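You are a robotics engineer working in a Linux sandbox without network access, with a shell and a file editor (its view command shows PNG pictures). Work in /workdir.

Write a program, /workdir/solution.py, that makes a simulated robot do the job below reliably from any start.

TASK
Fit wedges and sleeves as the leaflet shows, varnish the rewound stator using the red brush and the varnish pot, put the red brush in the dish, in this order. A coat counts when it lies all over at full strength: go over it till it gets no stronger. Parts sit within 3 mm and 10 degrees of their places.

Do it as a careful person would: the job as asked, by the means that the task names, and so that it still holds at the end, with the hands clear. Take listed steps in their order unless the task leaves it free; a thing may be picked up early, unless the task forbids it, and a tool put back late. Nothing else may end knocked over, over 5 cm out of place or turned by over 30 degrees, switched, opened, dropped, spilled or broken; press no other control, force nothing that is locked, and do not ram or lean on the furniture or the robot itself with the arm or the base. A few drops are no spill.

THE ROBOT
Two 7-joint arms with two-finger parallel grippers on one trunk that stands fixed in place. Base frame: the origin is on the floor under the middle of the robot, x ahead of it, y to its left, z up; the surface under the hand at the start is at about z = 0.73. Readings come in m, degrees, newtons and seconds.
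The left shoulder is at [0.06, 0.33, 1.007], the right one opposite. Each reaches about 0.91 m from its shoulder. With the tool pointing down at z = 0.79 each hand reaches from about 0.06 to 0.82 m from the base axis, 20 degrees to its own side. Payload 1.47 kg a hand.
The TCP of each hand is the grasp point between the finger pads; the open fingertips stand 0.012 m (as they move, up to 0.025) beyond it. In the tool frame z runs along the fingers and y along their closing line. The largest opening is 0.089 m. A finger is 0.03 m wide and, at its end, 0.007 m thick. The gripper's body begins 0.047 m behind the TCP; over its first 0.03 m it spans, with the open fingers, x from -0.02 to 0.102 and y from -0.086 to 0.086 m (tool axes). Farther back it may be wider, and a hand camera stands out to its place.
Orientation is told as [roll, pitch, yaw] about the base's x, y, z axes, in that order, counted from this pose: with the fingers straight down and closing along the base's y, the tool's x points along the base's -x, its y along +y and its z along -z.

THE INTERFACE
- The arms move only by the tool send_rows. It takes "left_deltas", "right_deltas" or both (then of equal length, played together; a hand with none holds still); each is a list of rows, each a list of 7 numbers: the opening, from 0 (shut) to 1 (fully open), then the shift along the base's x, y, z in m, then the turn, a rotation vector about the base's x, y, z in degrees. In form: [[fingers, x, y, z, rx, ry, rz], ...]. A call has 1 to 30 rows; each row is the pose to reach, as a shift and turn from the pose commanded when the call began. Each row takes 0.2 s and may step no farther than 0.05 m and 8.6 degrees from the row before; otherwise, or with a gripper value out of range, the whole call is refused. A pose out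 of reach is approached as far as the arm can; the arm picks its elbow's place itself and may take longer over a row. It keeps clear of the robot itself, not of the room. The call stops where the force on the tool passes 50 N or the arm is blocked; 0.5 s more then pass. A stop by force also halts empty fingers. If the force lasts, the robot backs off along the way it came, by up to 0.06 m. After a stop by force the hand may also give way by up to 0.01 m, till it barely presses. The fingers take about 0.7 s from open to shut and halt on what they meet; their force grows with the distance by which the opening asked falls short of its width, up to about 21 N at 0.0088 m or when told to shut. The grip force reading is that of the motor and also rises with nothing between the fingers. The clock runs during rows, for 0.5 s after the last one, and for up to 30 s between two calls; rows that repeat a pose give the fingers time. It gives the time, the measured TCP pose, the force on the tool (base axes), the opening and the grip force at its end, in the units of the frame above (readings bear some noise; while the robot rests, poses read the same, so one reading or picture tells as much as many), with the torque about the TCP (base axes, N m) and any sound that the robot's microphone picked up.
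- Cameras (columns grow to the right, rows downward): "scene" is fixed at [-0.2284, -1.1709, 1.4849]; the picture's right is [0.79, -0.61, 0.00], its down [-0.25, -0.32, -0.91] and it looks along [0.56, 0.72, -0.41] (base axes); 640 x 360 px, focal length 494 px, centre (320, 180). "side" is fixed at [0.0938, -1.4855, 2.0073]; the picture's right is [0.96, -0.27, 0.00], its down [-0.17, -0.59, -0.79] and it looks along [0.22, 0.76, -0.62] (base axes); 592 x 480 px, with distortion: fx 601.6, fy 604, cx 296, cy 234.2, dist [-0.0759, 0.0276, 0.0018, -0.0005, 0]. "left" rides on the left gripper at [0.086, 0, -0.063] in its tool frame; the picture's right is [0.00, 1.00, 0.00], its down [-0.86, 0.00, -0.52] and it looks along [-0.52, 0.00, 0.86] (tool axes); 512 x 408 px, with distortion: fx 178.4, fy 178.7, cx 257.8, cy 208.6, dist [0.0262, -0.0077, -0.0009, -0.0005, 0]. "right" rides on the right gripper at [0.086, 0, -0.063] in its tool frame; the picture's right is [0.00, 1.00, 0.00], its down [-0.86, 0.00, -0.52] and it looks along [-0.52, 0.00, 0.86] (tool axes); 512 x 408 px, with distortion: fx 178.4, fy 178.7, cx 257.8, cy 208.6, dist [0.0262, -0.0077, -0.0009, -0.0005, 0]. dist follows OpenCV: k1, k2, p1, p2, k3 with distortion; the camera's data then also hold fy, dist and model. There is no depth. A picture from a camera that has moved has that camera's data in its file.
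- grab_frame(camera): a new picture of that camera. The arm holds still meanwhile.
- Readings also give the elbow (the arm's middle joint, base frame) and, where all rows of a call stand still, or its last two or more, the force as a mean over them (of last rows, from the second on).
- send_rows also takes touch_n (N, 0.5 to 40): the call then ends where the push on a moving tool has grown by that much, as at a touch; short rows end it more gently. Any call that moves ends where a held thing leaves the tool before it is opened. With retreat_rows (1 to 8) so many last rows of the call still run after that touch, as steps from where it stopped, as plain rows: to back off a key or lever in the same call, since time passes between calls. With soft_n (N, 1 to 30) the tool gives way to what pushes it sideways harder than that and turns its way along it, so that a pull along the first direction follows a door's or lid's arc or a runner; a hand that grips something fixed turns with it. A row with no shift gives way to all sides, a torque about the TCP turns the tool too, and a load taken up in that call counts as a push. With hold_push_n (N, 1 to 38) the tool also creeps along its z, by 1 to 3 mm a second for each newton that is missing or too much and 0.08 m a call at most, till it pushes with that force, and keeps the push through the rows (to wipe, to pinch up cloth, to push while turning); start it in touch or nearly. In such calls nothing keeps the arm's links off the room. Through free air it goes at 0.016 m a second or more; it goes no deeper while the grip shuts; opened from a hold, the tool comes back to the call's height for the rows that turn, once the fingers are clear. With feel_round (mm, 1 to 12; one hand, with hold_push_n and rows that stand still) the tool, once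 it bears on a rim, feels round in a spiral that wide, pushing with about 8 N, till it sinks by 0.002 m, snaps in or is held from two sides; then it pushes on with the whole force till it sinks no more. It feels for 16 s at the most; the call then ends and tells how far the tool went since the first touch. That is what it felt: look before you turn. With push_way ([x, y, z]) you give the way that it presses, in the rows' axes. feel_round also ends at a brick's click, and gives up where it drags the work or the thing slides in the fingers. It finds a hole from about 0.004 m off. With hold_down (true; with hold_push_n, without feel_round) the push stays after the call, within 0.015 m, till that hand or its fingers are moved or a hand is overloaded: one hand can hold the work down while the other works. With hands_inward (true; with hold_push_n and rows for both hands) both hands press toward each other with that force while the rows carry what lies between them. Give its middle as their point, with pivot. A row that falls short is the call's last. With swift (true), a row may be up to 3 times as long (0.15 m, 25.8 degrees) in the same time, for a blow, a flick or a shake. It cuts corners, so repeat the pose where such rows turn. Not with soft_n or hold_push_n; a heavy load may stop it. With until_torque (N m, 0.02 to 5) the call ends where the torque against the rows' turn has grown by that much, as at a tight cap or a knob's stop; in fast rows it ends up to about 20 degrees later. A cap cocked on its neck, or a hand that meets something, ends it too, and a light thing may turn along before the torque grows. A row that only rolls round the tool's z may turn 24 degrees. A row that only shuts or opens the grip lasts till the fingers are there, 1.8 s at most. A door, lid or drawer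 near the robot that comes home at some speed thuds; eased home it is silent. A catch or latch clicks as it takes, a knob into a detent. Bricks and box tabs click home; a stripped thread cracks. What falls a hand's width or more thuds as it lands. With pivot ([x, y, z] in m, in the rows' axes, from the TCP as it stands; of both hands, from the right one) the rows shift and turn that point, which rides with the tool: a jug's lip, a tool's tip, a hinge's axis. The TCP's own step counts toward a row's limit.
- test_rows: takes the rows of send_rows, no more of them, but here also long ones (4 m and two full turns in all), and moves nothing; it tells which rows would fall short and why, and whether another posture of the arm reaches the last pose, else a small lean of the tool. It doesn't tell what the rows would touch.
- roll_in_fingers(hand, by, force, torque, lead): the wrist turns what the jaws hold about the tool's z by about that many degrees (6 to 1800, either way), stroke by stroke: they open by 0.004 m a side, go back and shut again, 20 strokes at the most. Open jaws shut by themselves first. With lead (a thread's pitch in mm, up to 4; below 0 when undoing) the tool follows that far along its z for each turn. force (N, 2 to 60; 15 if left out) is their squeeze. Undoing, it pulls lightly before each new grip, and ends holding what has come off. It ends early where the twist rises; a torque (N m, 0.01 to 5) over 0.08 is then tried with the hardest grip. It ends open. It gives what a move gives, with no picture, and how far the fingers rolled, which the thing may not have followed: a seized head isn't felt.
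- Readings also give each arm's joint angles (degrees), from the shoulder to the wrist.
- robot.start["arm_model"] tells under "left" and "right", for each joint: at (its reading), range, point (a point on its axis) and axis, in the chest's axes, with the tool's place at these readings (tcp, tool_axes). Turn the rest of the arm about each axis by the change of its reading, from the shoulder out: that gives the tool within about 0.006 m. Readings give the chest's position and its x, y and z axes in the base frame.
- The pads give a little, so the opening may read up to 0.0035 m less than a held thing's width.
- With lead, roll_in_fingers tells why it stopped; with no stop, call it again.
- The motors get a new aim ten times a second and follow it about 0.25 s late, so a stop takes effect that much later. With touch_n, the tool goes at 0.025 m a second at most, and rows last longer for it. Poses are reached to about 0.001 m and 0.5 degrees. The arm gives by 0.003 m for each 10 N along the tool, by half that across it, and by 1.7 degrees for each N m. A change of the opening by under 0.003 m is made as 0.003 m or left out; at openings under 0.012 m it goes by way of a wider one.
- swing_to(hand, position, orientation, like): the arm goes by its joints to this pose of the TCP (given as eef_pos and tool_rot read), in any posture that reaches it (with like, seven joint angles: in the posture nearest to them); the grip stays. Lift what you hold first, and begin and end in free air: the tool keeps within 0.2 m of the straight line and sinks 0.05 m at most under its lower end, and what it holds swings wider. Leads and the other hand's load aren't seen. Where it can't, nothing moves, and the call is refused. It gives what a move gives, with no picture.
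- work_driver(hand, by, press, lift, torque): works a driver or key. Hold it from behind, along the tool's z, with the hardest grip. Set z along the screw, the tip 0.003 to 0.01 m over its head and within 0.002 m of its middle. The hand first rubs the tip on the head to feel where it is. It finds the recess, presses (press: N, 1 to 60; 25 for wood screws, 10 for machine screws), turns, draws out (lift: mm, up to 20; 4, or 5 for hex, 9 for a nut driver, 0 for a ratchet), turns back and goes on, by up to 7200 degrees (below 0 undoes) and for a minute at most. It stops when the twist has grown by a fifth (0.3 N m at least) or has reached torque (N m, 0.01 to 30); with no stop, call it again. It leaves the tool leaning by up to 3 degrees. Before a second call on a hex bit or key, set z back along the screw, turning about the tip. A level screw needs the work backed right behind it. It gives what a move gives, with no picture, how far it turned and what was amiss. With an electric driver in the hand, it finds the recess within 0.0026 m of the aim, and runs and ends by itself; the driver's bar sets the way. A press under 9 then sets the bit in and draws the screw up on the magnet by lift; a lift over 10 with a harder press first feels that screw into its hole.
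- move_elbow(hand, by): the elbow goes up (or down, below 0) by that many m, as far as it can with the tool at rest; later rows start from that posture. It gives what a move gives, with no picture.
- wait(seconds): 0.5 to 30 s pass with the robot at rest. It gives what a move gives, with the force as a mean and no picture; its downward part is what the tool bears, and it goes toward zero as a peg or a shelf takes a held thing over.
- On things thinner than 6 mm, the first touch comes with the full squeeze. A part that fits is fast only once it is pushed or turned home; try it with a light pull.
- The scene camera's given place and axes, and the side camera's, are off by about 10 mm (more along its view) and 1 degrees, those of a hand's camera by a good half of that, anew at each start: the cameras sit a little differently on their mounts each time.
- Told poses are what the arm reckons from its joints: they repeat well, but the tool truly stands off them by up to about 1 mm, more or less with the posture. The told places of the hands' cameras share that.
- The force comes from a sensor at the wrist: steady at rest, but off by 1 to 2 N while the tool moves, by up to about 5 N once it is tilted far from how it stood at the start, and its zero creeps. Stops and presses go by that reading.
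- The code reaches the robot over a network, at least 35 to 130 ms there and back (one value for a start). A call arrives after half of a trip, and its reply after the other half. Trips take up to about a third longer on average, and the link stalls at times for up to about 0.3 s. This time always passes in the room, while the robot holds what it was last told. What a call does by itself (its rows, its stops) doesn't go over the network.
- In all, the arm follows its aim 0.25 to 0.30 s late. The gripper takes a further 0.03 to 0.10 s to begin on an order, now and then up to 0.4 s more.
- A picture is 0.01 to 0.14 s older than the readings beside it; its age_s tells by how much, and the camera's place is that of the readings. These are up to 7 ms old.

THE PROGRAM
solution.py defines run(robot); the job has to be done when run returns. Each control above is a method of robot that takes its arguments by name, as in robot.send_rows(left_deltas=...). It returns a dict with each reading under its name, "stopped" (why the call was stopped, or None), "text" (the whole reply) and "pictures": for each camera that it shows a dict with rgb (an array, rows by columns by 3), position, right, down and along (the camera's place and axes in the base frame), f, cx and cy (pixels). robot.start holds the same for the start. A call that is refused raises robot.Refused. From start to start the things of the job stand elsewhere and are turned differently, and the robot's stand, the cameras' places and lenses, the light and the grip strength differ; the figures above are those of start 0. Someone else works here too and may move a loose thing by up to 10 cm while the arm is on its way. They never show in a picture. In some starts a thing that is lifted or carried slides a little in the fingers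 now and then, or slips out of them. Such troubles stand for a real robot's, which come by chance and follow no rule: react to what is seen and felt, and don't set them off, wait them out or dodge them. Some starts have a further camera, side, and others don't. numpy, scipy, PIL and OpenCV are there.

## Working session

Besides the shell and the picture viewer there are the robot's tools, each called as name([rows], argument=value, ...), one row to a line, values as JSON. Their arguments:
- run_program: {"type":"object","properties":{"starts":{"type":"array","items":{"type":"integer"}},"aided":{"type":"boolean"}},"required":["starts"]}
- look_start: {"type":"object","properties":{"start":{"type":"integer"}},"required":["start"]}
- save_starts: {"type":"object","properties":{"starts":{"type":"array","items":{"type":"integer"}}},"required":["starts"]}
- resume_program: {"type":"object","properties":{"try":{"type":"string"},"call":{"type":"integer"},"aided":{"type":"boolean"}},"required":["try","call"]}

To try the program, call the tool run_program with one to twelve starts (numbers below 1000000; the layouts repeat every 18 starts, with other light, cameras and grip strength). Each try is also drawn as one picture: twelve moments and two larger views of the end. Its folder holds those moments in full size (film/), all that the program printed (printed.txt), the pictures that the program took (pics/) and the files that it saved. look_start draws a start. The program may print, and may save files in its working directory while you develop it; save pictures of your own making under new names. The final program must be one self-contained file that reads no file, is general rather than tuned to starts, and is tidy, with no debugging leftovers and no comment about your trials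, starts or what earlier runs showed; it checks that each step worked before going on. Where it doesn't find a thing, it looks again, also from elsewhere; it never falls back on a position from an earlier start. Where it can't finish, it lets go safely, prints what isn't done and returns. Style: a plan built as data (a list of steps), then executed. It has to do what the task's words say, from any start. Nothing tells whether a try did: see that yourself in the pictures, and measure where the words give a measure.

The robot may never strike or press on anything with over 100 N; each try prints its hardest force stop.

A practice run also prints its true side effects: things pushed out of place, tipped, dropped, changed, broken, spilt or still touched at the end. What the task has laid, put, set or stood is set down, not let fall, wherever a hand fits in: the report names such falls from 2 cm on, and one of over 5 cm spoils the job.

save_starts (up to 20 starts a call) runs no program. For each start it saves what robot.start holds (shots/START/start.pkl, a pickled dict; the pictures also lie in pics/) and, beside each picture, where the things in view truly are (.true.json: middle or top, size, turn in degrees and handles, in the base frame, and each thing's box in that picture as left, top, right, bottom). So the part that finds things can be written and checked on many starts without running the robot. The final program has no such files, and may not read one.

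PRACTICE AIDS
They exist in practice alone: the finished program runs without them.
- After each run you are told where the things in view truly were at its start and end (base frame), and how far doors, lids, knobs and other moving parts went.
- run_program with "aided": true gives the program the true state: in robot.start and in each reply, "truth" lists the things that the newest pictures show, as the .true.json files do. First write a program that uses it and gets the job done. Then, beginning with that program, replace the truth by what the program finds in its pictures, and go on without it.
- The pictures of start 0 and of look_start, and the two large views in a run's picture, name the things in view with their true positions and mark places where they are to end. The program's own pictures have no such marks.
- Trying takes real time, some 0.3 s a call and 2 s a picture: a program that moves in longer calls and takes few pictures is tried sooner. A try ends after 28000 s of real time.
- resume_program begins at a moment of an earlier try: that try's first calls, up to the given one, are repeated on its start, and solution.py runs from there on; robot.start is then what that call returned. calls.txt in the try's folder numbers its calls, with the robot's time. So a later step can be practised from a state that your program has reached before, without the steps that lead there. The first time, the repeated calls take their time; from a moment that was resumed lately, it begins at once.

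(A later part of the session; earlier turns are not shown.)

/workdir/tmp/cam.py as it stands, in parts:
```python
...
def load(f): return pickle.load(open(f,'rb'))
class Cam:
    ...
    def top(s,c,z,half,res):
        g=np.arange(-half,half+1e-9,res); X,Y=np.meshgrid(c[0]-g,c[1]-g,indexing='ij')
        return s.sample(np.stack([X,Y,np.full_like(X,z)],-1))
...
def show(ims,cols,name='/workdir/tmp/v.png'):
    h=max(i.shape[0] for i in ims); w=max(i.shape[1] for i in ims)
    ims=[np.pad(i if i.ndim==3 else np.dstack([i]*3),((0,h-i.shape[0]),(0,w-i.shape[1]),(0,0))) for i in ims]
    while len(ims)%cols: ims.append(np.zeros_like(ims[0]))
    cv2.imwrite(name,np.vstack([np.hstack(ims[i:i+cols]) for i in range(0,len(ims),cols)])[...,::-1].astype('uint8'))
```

View /workdir/tmp/v.png

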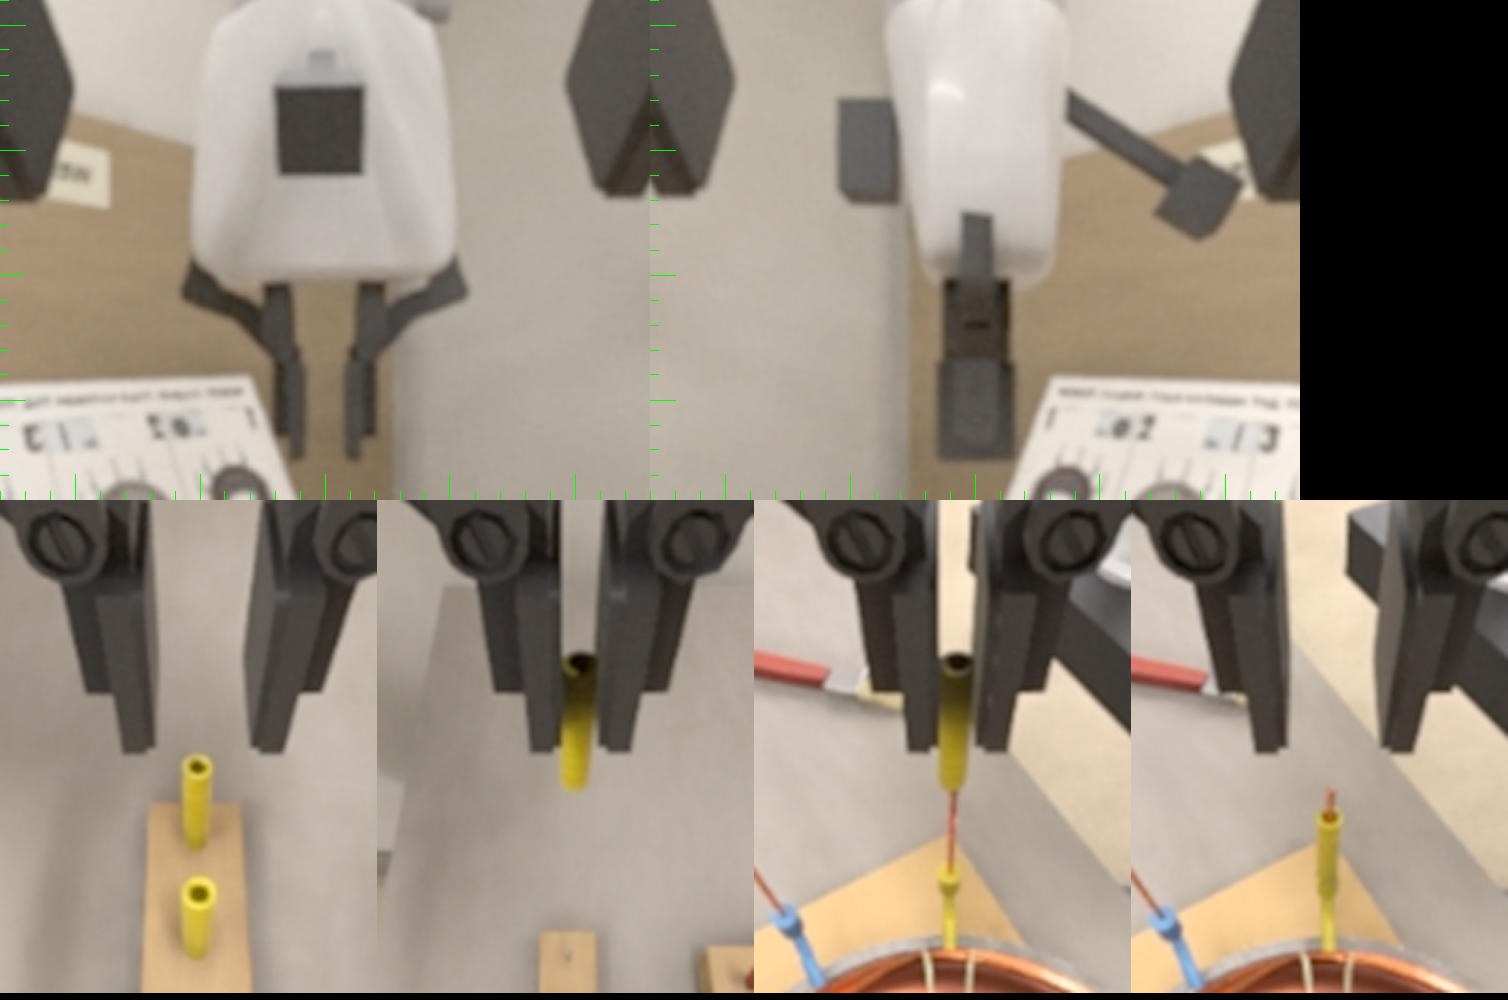

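```bash
cd /workdir
cd tmp; python3 -c "
from cam import *
ims=[]
for s in range(18):
    d=load(f'../shots/{s}/start.pkl'); c=Cam(d['pictures']['right' if s%2 else 'left'])
    t=c.top([0.6,0.0],0.735,0.56,0.0035)[45:-55]; t=t.copy(); cv2.putText(t,str(s),(3,20),0,0.7,(255,0,255),2); ims.append(t)
show(ims,5)
"; df -h /workdir | tail -1
```

```text
/dev/vda        252G  1.6G   80G   2% /
```

View /workdir/tmp/v.png

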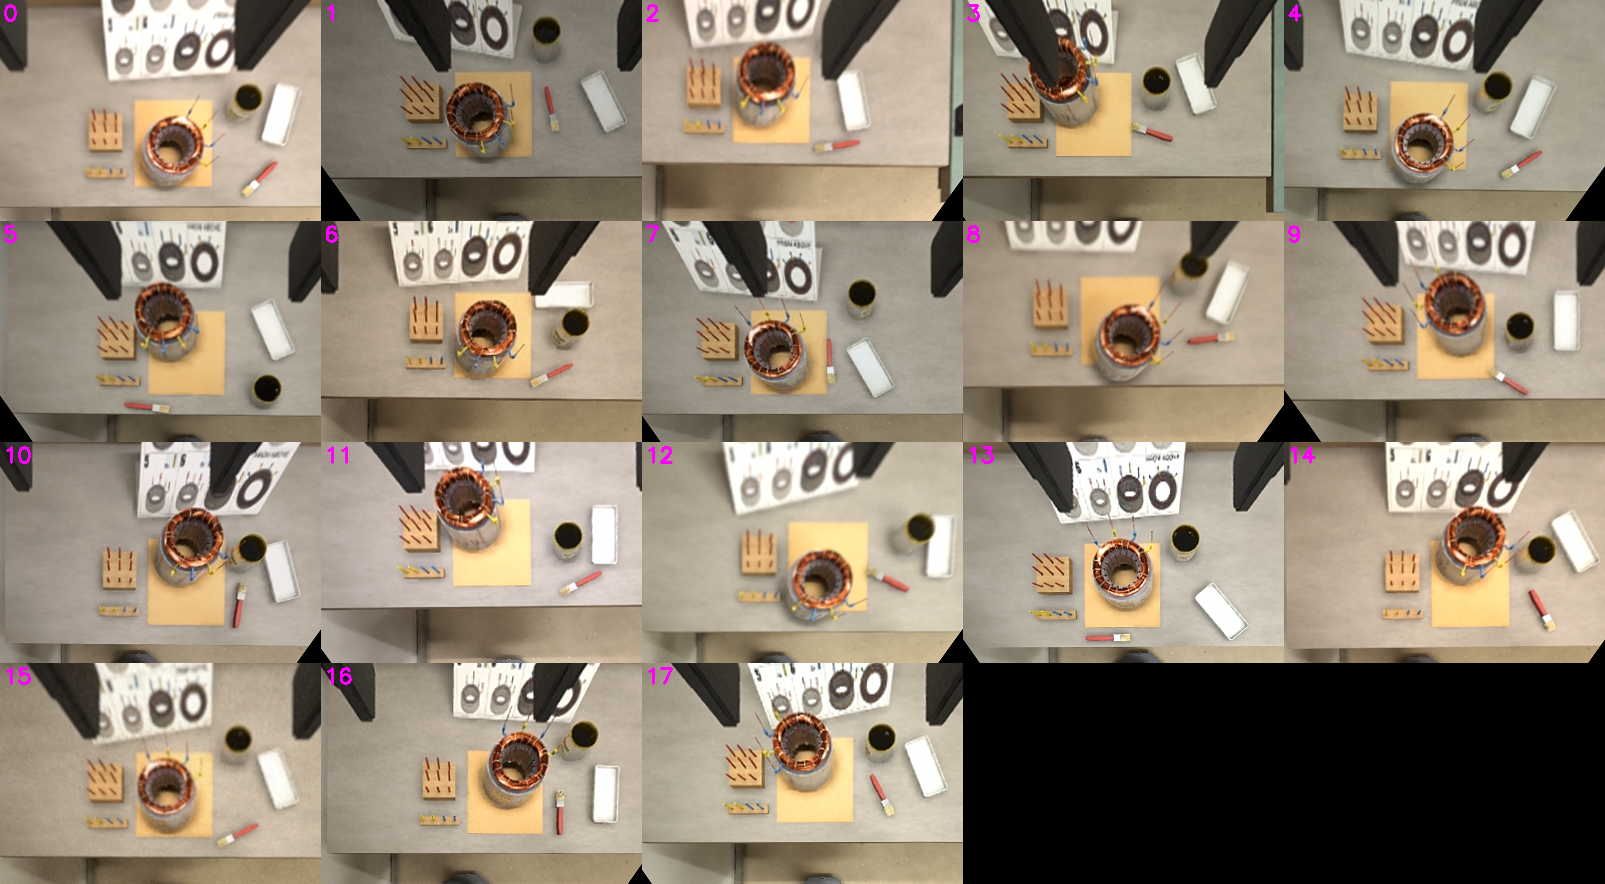

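```bash
cd /workdir; ls; ls tmp runs; cat tmp/base.py; cat tmp/cam.py
```

```text
pics
runs
shots
solution.py
start0
tmp
runs:
002_start0
003_start0
004_start0
005_start0
006_start0
007_start0
008_start0
009_start0
010_start0
011_start0
012_start0

tmp:
a0.png
a1.png
a10.png
a2.png
a3.png
a4.png
a5.png
a6.png
a7.png
a8.png
a9.png
ba0.py
base.py
cam.py
he0.npy
m1.py
m2.py
ov0.png
ov1.png
overview.py
v.png
v2.png
import numpy as np, cv2, time, pickle
from scipy.spatial.transform import Rotation as Rot
R0=np.diag([-1.,1.,-1.])
def rot_of(rpy): return Rot.from_euler('xyz',rpy,degrees=True).as_matrix()@R0
def rpy_of(R): return Rot.from_matrix(R@R0.T).as_euler('xyz',degrees=True)
def yp(yaw,pitch=0): return rot_of([0,pitch,yaw])
class Arm:
    def __init__(s,robot,name):
        s.r=robot; s.n=name; s.take(robot.start); s.g=min(1,s.gap/0.0887); s.k=0
    def take(s,r):
        s.p=np.array(r[s.n+'_eef_pos']); s.R=rot_of(r[s.n+'_tool_rot']); s.gap=r[s.n+'_finger_gap']; s.f=np.array(r[s.n+'_force']); s.q=r[s.n+'_joint angles']; s.last=r; return r
    def rows(s,p,R,g,step=0.04,ang=7.5):
        d=np.array(p)-s.p; rv=Rot.from_matrix(R@s.R.T).as_rotvec(degrees=True)
        n=int(max(1,np.ceil(np.linalg.norm(d)/step),np.ceil(np.linalg.norm(rv)/ang)))
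        return [[float(g),*map(float,d*k/n),*map(float,rv*k/n)] for k in range(1,n+1)]
    def go(s,p=None,R=None,g=None,step=0.04,hold=1,**kw):
        p=s.p if p is None else np.array(p,float); R=s.R if R is None else R; g=s.g if g is None else g
        for _ in range(8):
            rows=s.rows(p,R,g,step); done=len(rows)<=30-hold; part=rows+[rows[-1]]*hold if done else rows[:30-hold]
            res=s.take(s.r.send_rows(**{s.n+'_deltas':part},**kw)); s.g=g
            if res['stopped']: print('stopped',res['stopped']); return res
            if done: break
        s.err=np.round((s.p-p)*1000,1),np.round(Rot.from_matrix(s.R@R.T).as_rotvec(degrees=True),2)
        return res
    def fine(s,p,R,n=2):
        for _ in range(n): s.go(p,R)
    def pic(s,name):
        res=s.r.grab_frame(camera=s.n); p=dict(res['pictures'][s.n]); p.update(tp=s.p,tR=s.R,q=s.q,gap=s.gap,hand=s.n)
        pickle.dump(p,open(name+'.pkl','wb')); return p
    def camat(s,c,R):
        return s.go(np.array(c)-R@np.array([0.086,0,-0.063]),R)
import numpy as np, cv2, pickle
from scipy.spatial.transform import Rotation as Rot
def load(f): return pickle.load(open(f,'rb'))
class Cam:
    def __init__(s,p,he=np.zeros(6)):
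        s.rgb=p['rgb']; A=np.array([p['right'],p['down'],p['along']]).T
        U,_,V=np.linalg.svd(A); A=U@V
        s.c=np.array(p['position'])+A@he[:3]; s.A=A@Rot.from_rotvec(he[3:]).as_matrix()
        s.fx=p['f']; s.fy=p.get('fy',p['f']); s.cx=p['cx']; s.cy=p['cy']; s.d=np.array(p.get('dist',np.zeros(5)))
    def proj(s,P):
        q=(np.asarray(P)-s.c)@s.A; x=q[...,0]/q[...,2]; y=q[...,1]/q[...,2]; r2=x*x+y*y; k1,k2,p1,p2,k3=s.d
        k=1+r2*(k1+r2*(k2+r2*k3))
        return np.stack([s.fx*(x*k+2*p1*x*y+p2*(r2+2*x*x))+s.cx, s.fy*(y*k+p1*(r2+2*y*y)+2*p2*x*y)+s.cy],-1)
    def ray(s,uv):
        uv=np.asarray(uv,float); K=np.array([[s.fx,0,s.cx],[0,s.fy,s.cy],[0,0,1]])
        n=cv2.undistortPointsIter(uv.reshape(-1,1,2),K,s.d,None,None,(3,30,1e-9)).reshape(-1,2)
        d=np.c_[n,np.ones(len(n))]@s.A.T; return (d/np.linalg.norm(d,axis=1,keepdims=True)).reshape(uv.shape[:-1]+(3,))
    def onz(s,uv,z):
        d=s.ray(uv); return s.c+d*((z-s.c[2])/d[...,2])[...,None]
    def sample(s,P,im=None):
        uv=s.proj(P).astype('float32'); return cv2.remap(s.rgb if im is None else im,uv[...,0],uv[...,1],cv2.INTER_CUBIC)
    def top(s,c,z,half,res):
        g=np.arange(-half,half+1e-9,res); X,Y=np.meshgrid(c[0]-g,c[1]-g,indexing='ij')
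        return s.sample(np.stack([X,Y,np.full_like(X,z)],-1))
def gam(a,g=0.7): return (255*(np.clip(a,0,255)/255.)**g).astype('uint8')
def show(ims,cols,name='/workdir/tmp/v.png'):
    h=max(i.shape[0] for i in ims); w=max(i.shape[1] for i in ims)
    ims=[np.pad(i if i.ndim==3 else np.dstack([i]*3),((0,h-i.shape[0]),(0,w-i.shape[1]),(0,0))) for i in ims]
    while len(ims)%cols: ims.append(np.zeros_like(ims[0]))
    cv2.imwrite(name,np.vstack([np.hstack(ims[i:i+cols]) for i in range(0,len(ims),cols)])[...,::-1].astype('uint8'))
```

```bash
cd /workdir; cat tmp/ba0.py; cat solution.py | tail -80; ls shots/0 shots/0/pics; cat shots/0/pics/*left*.true.json | head -100
```

```text
from cam import *
import glob
from scipy.optimize import least_squares
fs=sorted(glob.glob('../runs/004_start0/[lht]*.pkl')); P=[load(f) for f in fs]
res=0.0002
def slotgrid(st,k,r0,half=0.009):
    a=st[3]+np.radians(20*k); u=np.array([np.cos(a),np.sin(a),0]); v=np.array([-u[1],u[0],0])
    g=np.arange(-half,half+1e-9,res); R,T=np.meshgrid(g,g,indexing='ij')
    c=np.array(st[:3])+r0*u
    return c+R[...,None]*u+T[...,None]*v,c,u,v
def feat(rgb):
    f=rgb.astype('float32'); return f[...,2]-0.6*f[...,0]
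g=np.arange(-0.007,0.007+1e-9,res); R,T=np.meshgrid(g,g,indexing='ij'); R=R+0.053
tm=np.where(R<0.0475,0.1,1.0); tm[(abs(T)<0.0033)&(R>0.049)&(R<0.053)]=0; tm[(abs(T)<0.0033)&(R>=0.053)&(R<0.0575)]=-1; tm[(abs(T)<0.001)&(R<0.049)]=0
tm=cv2.GaussianBlur(tm.astype('float32'),(0,0),3)
he=np.zeros(6); st=np.array([0.453,-0.016,0.817,np.radians(-2)])
for it in range(5):
    obs=[]; pats=[]
    for i,p in enumerate(P):
        c=Cam(p,he); F=feat(p['rgb'])
        for k in range(0,18,2):
            G,c0,u,v=slotgrid(st,k,0.053,0.014 if it==0 else 0.009)
            a=c.sample(G,F); m=cv2.matchTemplate(a,tm,cv2.TM_CCOEFF_NORMED); _,mx,_,(x,y)=cv2.minMaxLoc(m)
            n=m.shape[0]//2
            if mx>0.6 and 0<x<2*n and 0<y<2*n:
                dx=(m[y,x+1]-m[y,x-1])/(2*(2*mx-m[y,x+1]-m[y,x-1])); dy=(m[y+1,x]-m[y-1,x])/(2*(2*mx-m[y+1,x]-m[y-1,x]))
                obs.append((i,k,c.proj(c0+u*(y+dy-n)*res+v*(x+dx-n)*res)))
    def fun(x):
        cs=[Cam(p,x[:6]) for p in P]; o=[]
        for i,k,uv in obs:
            a=x[9]+np.radians(20*k); o.append(cs[i].proj(x[6:9]+x[10]*np.array([np.cos(a),np.sin(a),0]))-uv)
        return np.concatenate(o)
    r=least_squares(fun,np.r_[he,st,0.053],loss='soft_l1',f_scale=0.5,x_scale=1e-3); he=r.x[:6]; st=r.x[6:10]
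    print(len(obs),np.round(he[:3]*1000,2),np.round(np.degrees(he[3:]),2),np.round(st[:3],4),np.degrees(st[3]),r.x[10],np.sqrt(np.mean(r.fun**2)),np.median(abs(r.fun)))
e=r.fun.reshape(-1,2)
for i,f in enumerate(fs):
    m=np.array([o[0]==i for o in obs]); print(f[-9:],m.sum(),e[m].mean(0).round(2),e[m].std(0).round(2))
np.save('he0.npy',r.x)
import numpy as np, cv2, time, pickle
from scipy.spatial.transform import Rotation as Rot
R0=np.diag([-1.,1.,-1.])
def rot_of(rpy): return Rot.from_euler('xyz',rpy,degrees=True).as_matrix()@R0
def rpy_of(R): return Rot.from_matrix(R@R0.T).as_euler('xyz',degrees=True)
def yp(yaw,pitch=0): return rot_of([0,pitch,yaw])
class Arm:
    def __init__(s,robot,name):
        s.r=robot; s.n=name; s.take(robot.start); s.g=min(1,s.gap/0.0887); s.k=0
    def take(s,r):
        s.p=np.array(r[s.n+'_eef_pos']); s.R=rot_of(r[s.n+'_tool_rot']); s.gap=r[s.n+'_finger_gap']; s.f=np.array(r[s.n+'_force']); s.q=r[s.n+'_joint angles']; s.last=r; return r
    def rows(s,p,R,g,step=0.04,ang=7.5):
        d=np.array(p)-s.p; rv=Rot.from_matrix(R@s.R.T).as_rotvec(degrees=True)
        n=int(max(1,np.ceil(np.linalg.norm(d)/step),np.ceil(np.linalg.norm(rv)/ang)))
        return [[float(g),*map(float,d*k/n),*map(float,rv*k/n)] for k in range(1,n+1)]
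    def go(s,p=None,R=None,g=None,step=0.04,hold=1,**kw):
        p=s.p if p is None else np.array(p,float); R=s.R if R is None else R; g=s.g if g is None else g
        for _ in range(8):
            rows=s.rows(p,R,g,step); done=len(rows)<=30-hold; part=rows+[rows[-1]]*hold if done else rows[:30-hold]
            res=s.take(s.r.send_rows(**{s.n+'_deltas':part},**kw)); s.g=g
            if res['stopped']: print('stopped',res['stopped']); return res
            if done: break
        s.err=np.round((s.p-p)*1000,1),np.round(Rot.from_matrix(s.R@R.T).as_rotvec(degrees=True),2)
        return res
    def fine(s,p,R,n=2):
        for _ in range(n): s.go(p,R)
    def pic(s,name):
        res=s.r.grab_frame(camera=s.n); p=dict(res['pictures'][s.n]); p.update(tp=s.p,tR=s.R,q=s.q,gap=s.gap,hand=s.n)
        pickle.dump(p,open(name+'.pkl','wb')); return p
    def camat(s,c,R):
        return s.go(np.array(c)-R@np.array([0.086,0,-0.063]),R)
def tr(r,names=('yellow sleeve',)):
    print([(t['centre'],t['yaw'],t['tilt']) for t in r.get('truth',[]) if t['name'] in names and t['centre'][2]>0.765])
def run(robot):
    L=Arm(robot,'left'); A=Arm(robot,'right')
    A.camat([0.45,-0.25,1.02],yp(90-360,-59) if 0 else yp(0,-59)); A.camat([0.40,-0.25,1.02],yp(50,-59))
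    P=np.array([0.40,-0.25,1.0])+0.27*np.array([np.cos(np.radians(50)),np.sin(np.radians(50)),0])
    L.go(P,yp(50),g=0.16); L.go(P,yp(50)); L.pic('gl0'); A.pic('g0')
    L.go(P,yp(140)); L.go(P,yp(140)); L.pic('gl1'); A.pic('g1')
    A.go([0.3,-0.4,1.15])
    S=np.array([0.400,0.249]); R=yp(90)
    L.go([*S,0.95],R,g=0.22); L.go([*S,0.83],R); L.go([*S,0.83],R); L.pic('s0'); L.go([*S,0.795],R,touch_n=4); L.go([*S,0.795],R); print(L.err)
    p0=L.p; L.go(g=0,hold=3); print(L.gap,L.f); L.pic('s1')
    tip=L.R.T@(np.r_[S,0.740]-L.p)
    L.go([*S,0.85],R,step=0.01); print(L.f); L.go([*S,0.97],R); L.pic('s2'); L.go(); tr(L.last); print(L.p)
    C=np.array([0.4515,-0.0165]); a=np.radians(-162.16+42); T=C+0.112*np.array([np.cos(a),np.sin(a)])
    R=yp(239.8)
    def at(z): return np.r_[T,z]-R@tip
    L.go([0.45,0.1,0.98],yp(170)); L.go(at(0.93),R); L.pic('s3'); L.go(at(0.90),R); L.go(at(0.895),R); L.pic('s4')
    for z in np.arange(0.893,0.825,-0.003):
        r=L.go(at(z),R,touch_n=3,step=0.001,hold=1); print(round(z,4),L.err[0],np.round((L.p+R@tip)[2],4),L.f)
        if r['stopped'] or L.f[2]>3: break
    L.pic('s5'); L.go(g=0.22,hold=3); L.go(L.p+[0,0,0.06],R); L.pic('s6'); L.go(); tr(L.last)
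shots/0:
pics
start.pkl

shots/0/pics:
000_left.json
000_left.png
000_left.true.json
000_right.json
000_right.png
000_right.true.json
000_scene.json
000_scene.png
000_scene.true.json
000_side.json
000_side.png
000_side.true.json
{"time_s": 0.0, "things": [{"name": "slot wedge", "centre": [0.538, 0.231, 0.768], "size": [0.003, 0.006, 0.064], "yaw": 0.0, "tilt": 6, "foot_top_z": [0.736, 0.8]}, {"name": "slot wedge", "centre": [0.538, 0.195, 0.768], "size": [0.003, 0.006, 0.064], "yaw": 0.0, "tilt": 6, "foot_top_z": [0.736, 0.8]}, {"name": "slot wedge", "centre": [0.578, 0.231, 0.768], "size": [0.003, 0.006, 0.064], "yaw": 0.0, "tilt": 6, "foot_top_z": [0.736, 0.8]}, {"name": "yellow sleeve", "centre": [0.4, 0.249, 0.761], "size": [0.008, 0.008, 0.042], "yaw": -90.0, "tilt": 0, "foot_top_z": [0.74, 0.782]}, {"name": "blue sleeve", "centre": [0.4, 0.177, 0.761], "size": [0.008, 0.008, 0.042], "yaw": -90.0, "tilt": 0, "foot_top_z": [0.74, 0.782]}, {"name": "yellow sleeve", "centre": [0.4, 0.213, 0.761], "size": [0.008, 0.008, 0.042], "yaw": -90.0, "tilt": 0, "foot_top_z": [0.74, 0.782]}, {"name": "blue sleeve", "centre": [0.4, 0.141, 0.761], "size": [0.008, 0.008, 0.042], "yaw": -90.0, "tilt": 0, "foot_top_z": [0.74, 0.782]}, {"name": "red brush", "centre": [0.381, -0.341, 0.737], "size": [0.156, 0.026, 0.015], "yaw": 135.0, "tilt": 0, "foot_top_z": [0.73, 0.745], "box": [100, 139, 127, 177]}, {"name": "rewound stator", "centre": [0.454, -0.025, 0.812], "size": [0.186, 0.205, 0.158], "yaw": -162.0, "tilt": 0, "foot_top_z": [0.733, 0.891], "box": [162, 153, 241, 231]}, {"name": "varnish pot", "centre": [0.621, -0.261, 0.761], "size": [0.09, 0.09, 0.062], "yaw": -121.0, "tilt": 0, "foot_top_z": [0.73, 0.792], "box": [138, 210, 171, 238]}, {"name": "dish", "top": [0.6, -0.409, 0.734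], "size": [0.076, 0.19], "yaw": -106.0}]}
```

View /workdir/start0/pics/000_side.png

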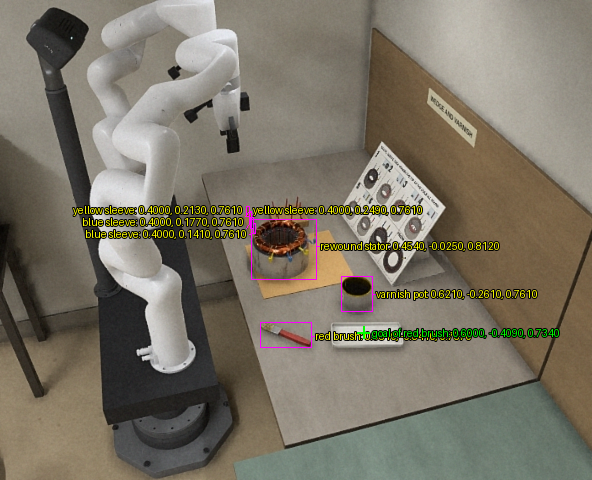

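View /workdir/tmp/ov0.png

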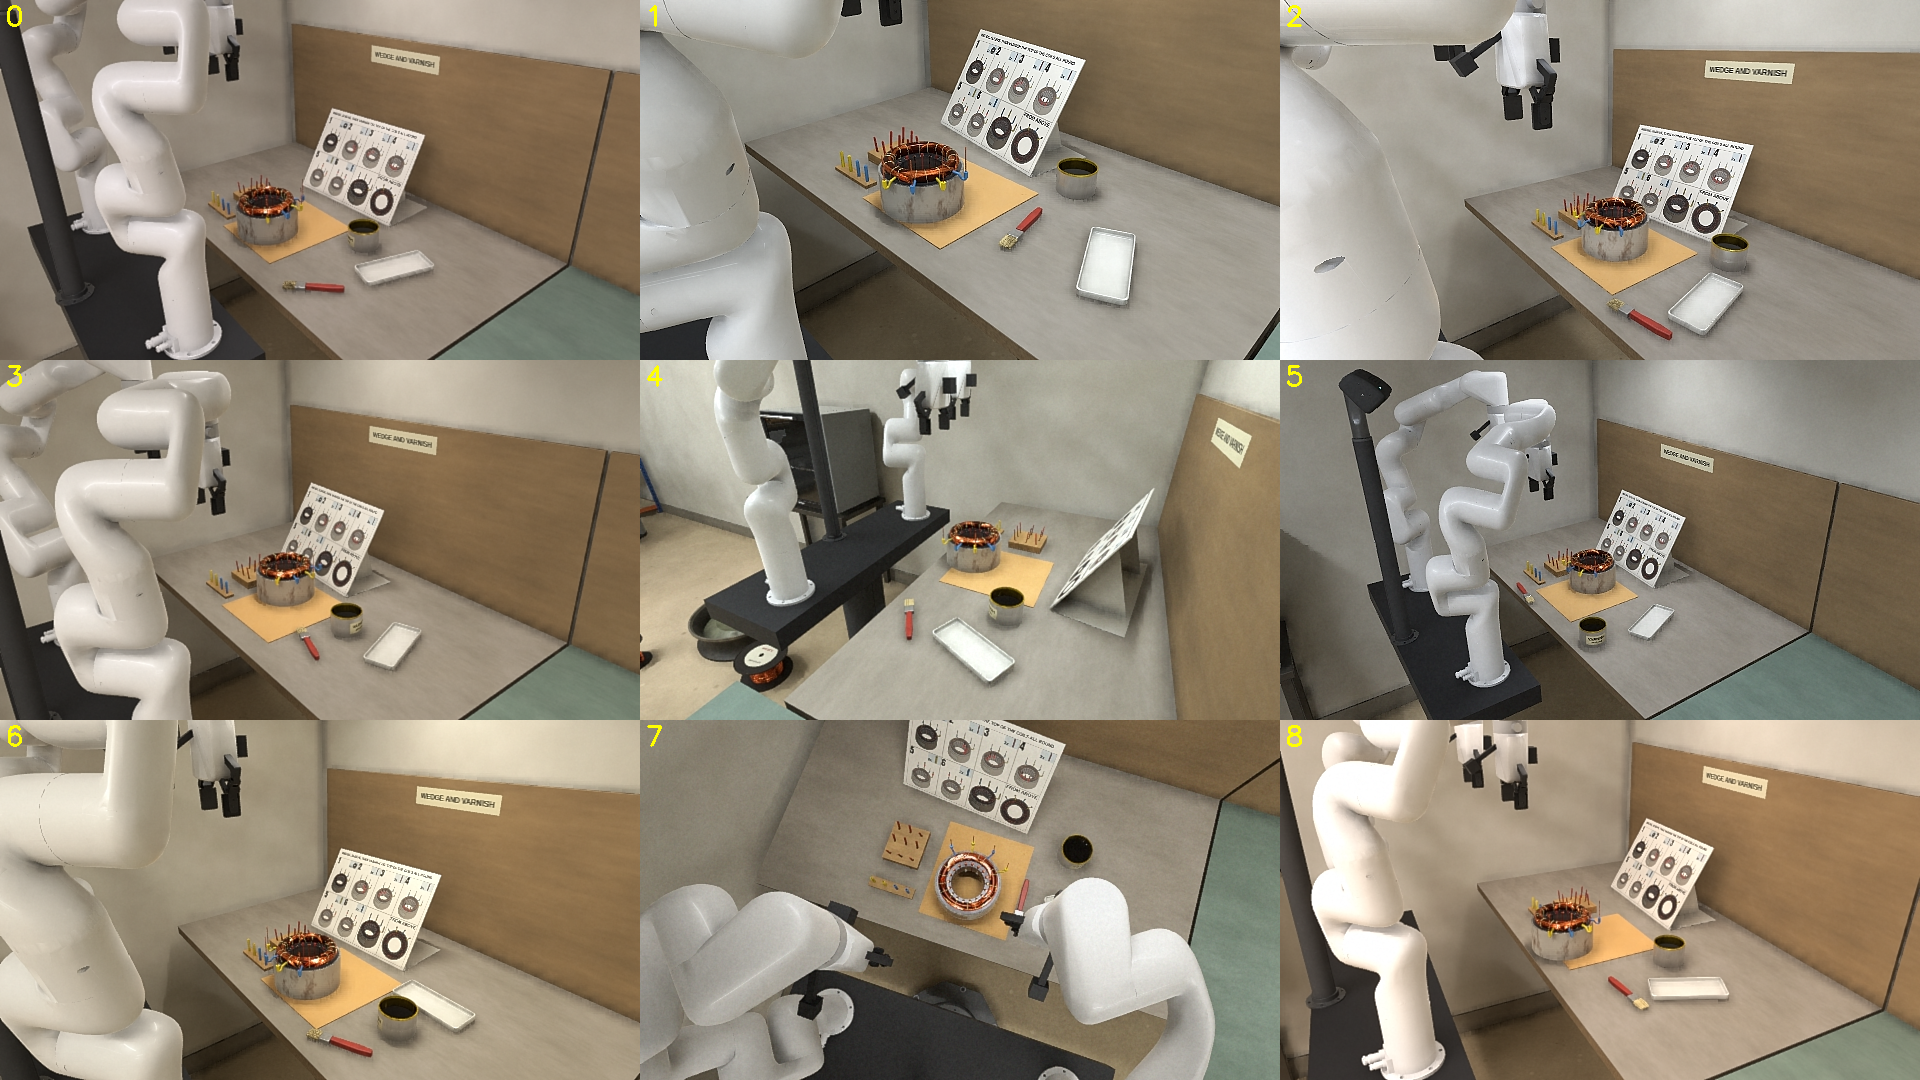

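```bash
cd /workdir; cat tmp/overview.py; python -c "
import pickle
s=pickle.load(open('shots/0/start.pkl','rb'))
print(s.keys())
import json
print(json.dumps(s['arm_model'],default=str))
for k,v in s['pictures'].items(): print(k,{a:b for a,b in v.items() if a!='rgb'})
print(s['text'][:3000])
"
```

```text
import cv2,numpy as np,json,glob
ims=[]
for s in range(18):
    im=cv2.imread(f'shots/{s}/pics/000_scene.png'); cv2.putText(im,str(s),(5,25),0,0.9,(0,255,255),2); ims.append(im)
for k in range(2):
    cv2.imwrite(f'tmp/ov{k}.png',np.vstack([np.hstack(ims[k*9+r*3:k*9+r*3+3]) for r in range(3)]))
for s in range(18):
    th={}
    for c in ['left','right','scene','side']:
        for t in json.load(open(f'shots/{s}/pics/000_{c}.true.json'))['things']:
            th[(t['name'],tuple(t.get('centre',t.get('top'))))]=t
    print('--',s)
    for k,t in sorted(th.items()): print('  ',t['name'],k[1],t['size'],t['yaw'],t.get('tilt'),t.get('foot_top_z'))
dict_keys(['stopped', 'text', 'time_s', 'left_eef_pos', 'left_tool_rot', 'left_force', 'left_ft_torque', 'left_finger_gap', 'left_grip_force', 'left_joint angles', 'left_elbow', 'right_eef_pos', 'right_tool_rot', 'right_force', 'right_ft_torque', 'right_finger_gap', 'right_grip_force', 'right_joint angles', 'right_elbow', 'chest position', 'chest axes', 'pictures', 'arm_model'])
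{"left": {"at": [46.85, -19.8, -4.21, 84.3, -1.59, 115.45, -137.81], "range": [[-175.0, 175.0], [-116.0, 118.0], [-175.0, 175.0], [-3.0, 181.0], [-175.0, 175.0], [-95.0, 178.0], [-175.0, 175.0]], "point": [[0.06, 0.33, 0.0], [0.06, 0.33, 0.0], [-0.0079, 0.4024, 0.2757], [0.0286, 0.3691, 0.2934], [0.2344, 0.1853, 0.5105], [0.2344, 0.1853, 0.5105], [0.2908, 0.1342, 0.4135]], "axis": [[0.0, 0.0, -1.0], [0.7296, 0.6839, 0.0], [0.2317, -0.2472, -0.9409], [0.6804, 0.7324, -0.0249], [-0.6688, 0.6067, -0.4297], [0.6718, 0.7407, 0.0002], [-0.0002, -0.0002, 1.0]], "slides": [false, false, false, false, false, false, false], "tcp": [0.2908, 0.1343, 0.2638], "tool_axes": [[-1.0, 0.0003, -0.0002], [0.0003, 1.0, 0.0002], [0.0002, 0.0002, -1.0]]}, "right": {"at": [41.16, -17.19, 1.14, 85.8, 0.42, 111.47, -137.87], "range": [[-175.0, 175.0], [-116.0, 118.0], [-175.0, 175.0], [-3.0, 181.0], [-175.0, 175.0], [-95.0, 178.0], [-175.0, 175.0]], "point": [[0.06, -0.33, 0.0], [0.06, -0.33, 0.0], [-0.0052, -0.387, 0.2799], [0.0319, -0.3532, 0.2954], [0.2462, -0.1569, 0.4925], [0.2462, -0.1569, 0.4925], [0.3022, -0.1057, 0.3954]], "axis": [[0.0, 0.0, 1.0], [-0.6582, 0.7529, 0.0], [-0.2225, -0.1945, 0.9553], [-0.6724, 0.7402, -0.0059], [0.6878, 0.6277, 0.3647], [-0.6744, 0.7384, 0.0009], [-0.0016, -0.0003, -1.0]], "slides": [false, false, false, false, false, false, false], "tcp": [0.3019, -0.1057, 0.2456], "tool_axes": [[-1.0, -0.0048, 0.0016], [-0.0048, 1.0, -0.0003], [-0.0016, -0.0003, -1.0]]}}
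scene {'position': array([-0.2284, -1.1709,  1.4849]), 'right': array([ 0.7899, -0.6132,  0.    ]), 'down': array([-0.2522, -0.3249, -0.9115]), 'along': array([ 0.559 ,  0.72  , -0.4113]), 'f': 494.5, 'cx': 320.0, 'cy': 180.0, 'age_s': 0.075}
right {'position': array([ 0.2162, -0.1051,  1.3164]), 'right': array([-0.0074,  1.    , -0.    ]), 'down': array([0.8566, 0.0063, 0.516 ]), 'along': array([ 0.516 ,  0.0037, -0.8566]), 'f': 178.4, 'cx': 257.8, 'cy': 208.6, 'fy': 178.7, 'dist': array([ 0.0262, -0.0077, -0.0009, -0.0005,  0.    ]), 'model': 'radial', 'age_s': 0.037}
left {'position': array([0.2053, 0.1339, 1.3345]), 'right': array([-2.e-03,  1.e+00,  5.e-04]), 'down': array([0.8557, 0.0015, 0.5175]), 'along': array([ 0.5175,  0.0014, -0.8557]), 'f': 178.4, 'cx': 257.8, 'cy': 208.6, 'fy': 178.7, 'dist': array([ 0.0262, -0.0077, -0.0009, -0.0005,  0.    ]), 'model': 'radial', 'age_s': 0.031}
side {'position': array([ 0.0938, -1.4855,  2.0073]), 'right': array([ 0.9619, -0.2735,  0.    ]), 'down': array([-0.1687, -0.5934, -0.787 ]), 'along': array([ 0.2152,  0.757 , -0.617 ]), 'f': 601.6, 'cx': 296.0, 'cy': 234.2, 'fy': 604.0, 'dist': array([-0.0759,  0.0276,  0.0018, -0.0005,  0.    ]), 'model': 'radial', 'age_s': 0.098}
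time_s: 0.0
left_eef_pos: [0.2906, 0.1345, 1.2708]
left_tool_rot: [0.0, 0.0, 0.0]
left_force: [0.0, 0.0, 0.0]
left_ft_torque: [0.0, 0.0, 0.0]
left_finger_gap: 0.0887
left_grip_force: 0.0
left_joint angles: [46.9, -19.8, -4.2, 84.3, -1.6, 115.4, -137.8]
left_elbow: [0.028, 0.3689, 1.3001]
right_eef_pos: [0.3021, -0.1056, 1.2526]
right_tool_rot: [0.0, 0.1, 0.3]
right_force: [0.0, 0.0, 0.0]
right_ft_torque: [0.0, 0.0, 0.0]
right_finger_gap: 0.0887
right_grip_force: 0.0
right_joint angles: [41.2, -17.2, 1.1, 85.8, 0.4, 111.5, -137.9]
right_elbow: [0.0321, -0.3529, 1.302]
chest position: [0.0002, -0.0001, 1.007]
chest axes: [[1.0, 0.0004, 0.0], [-0.0004, 1.0, 0.0], [0.0, 0.0, 1.0]]
```

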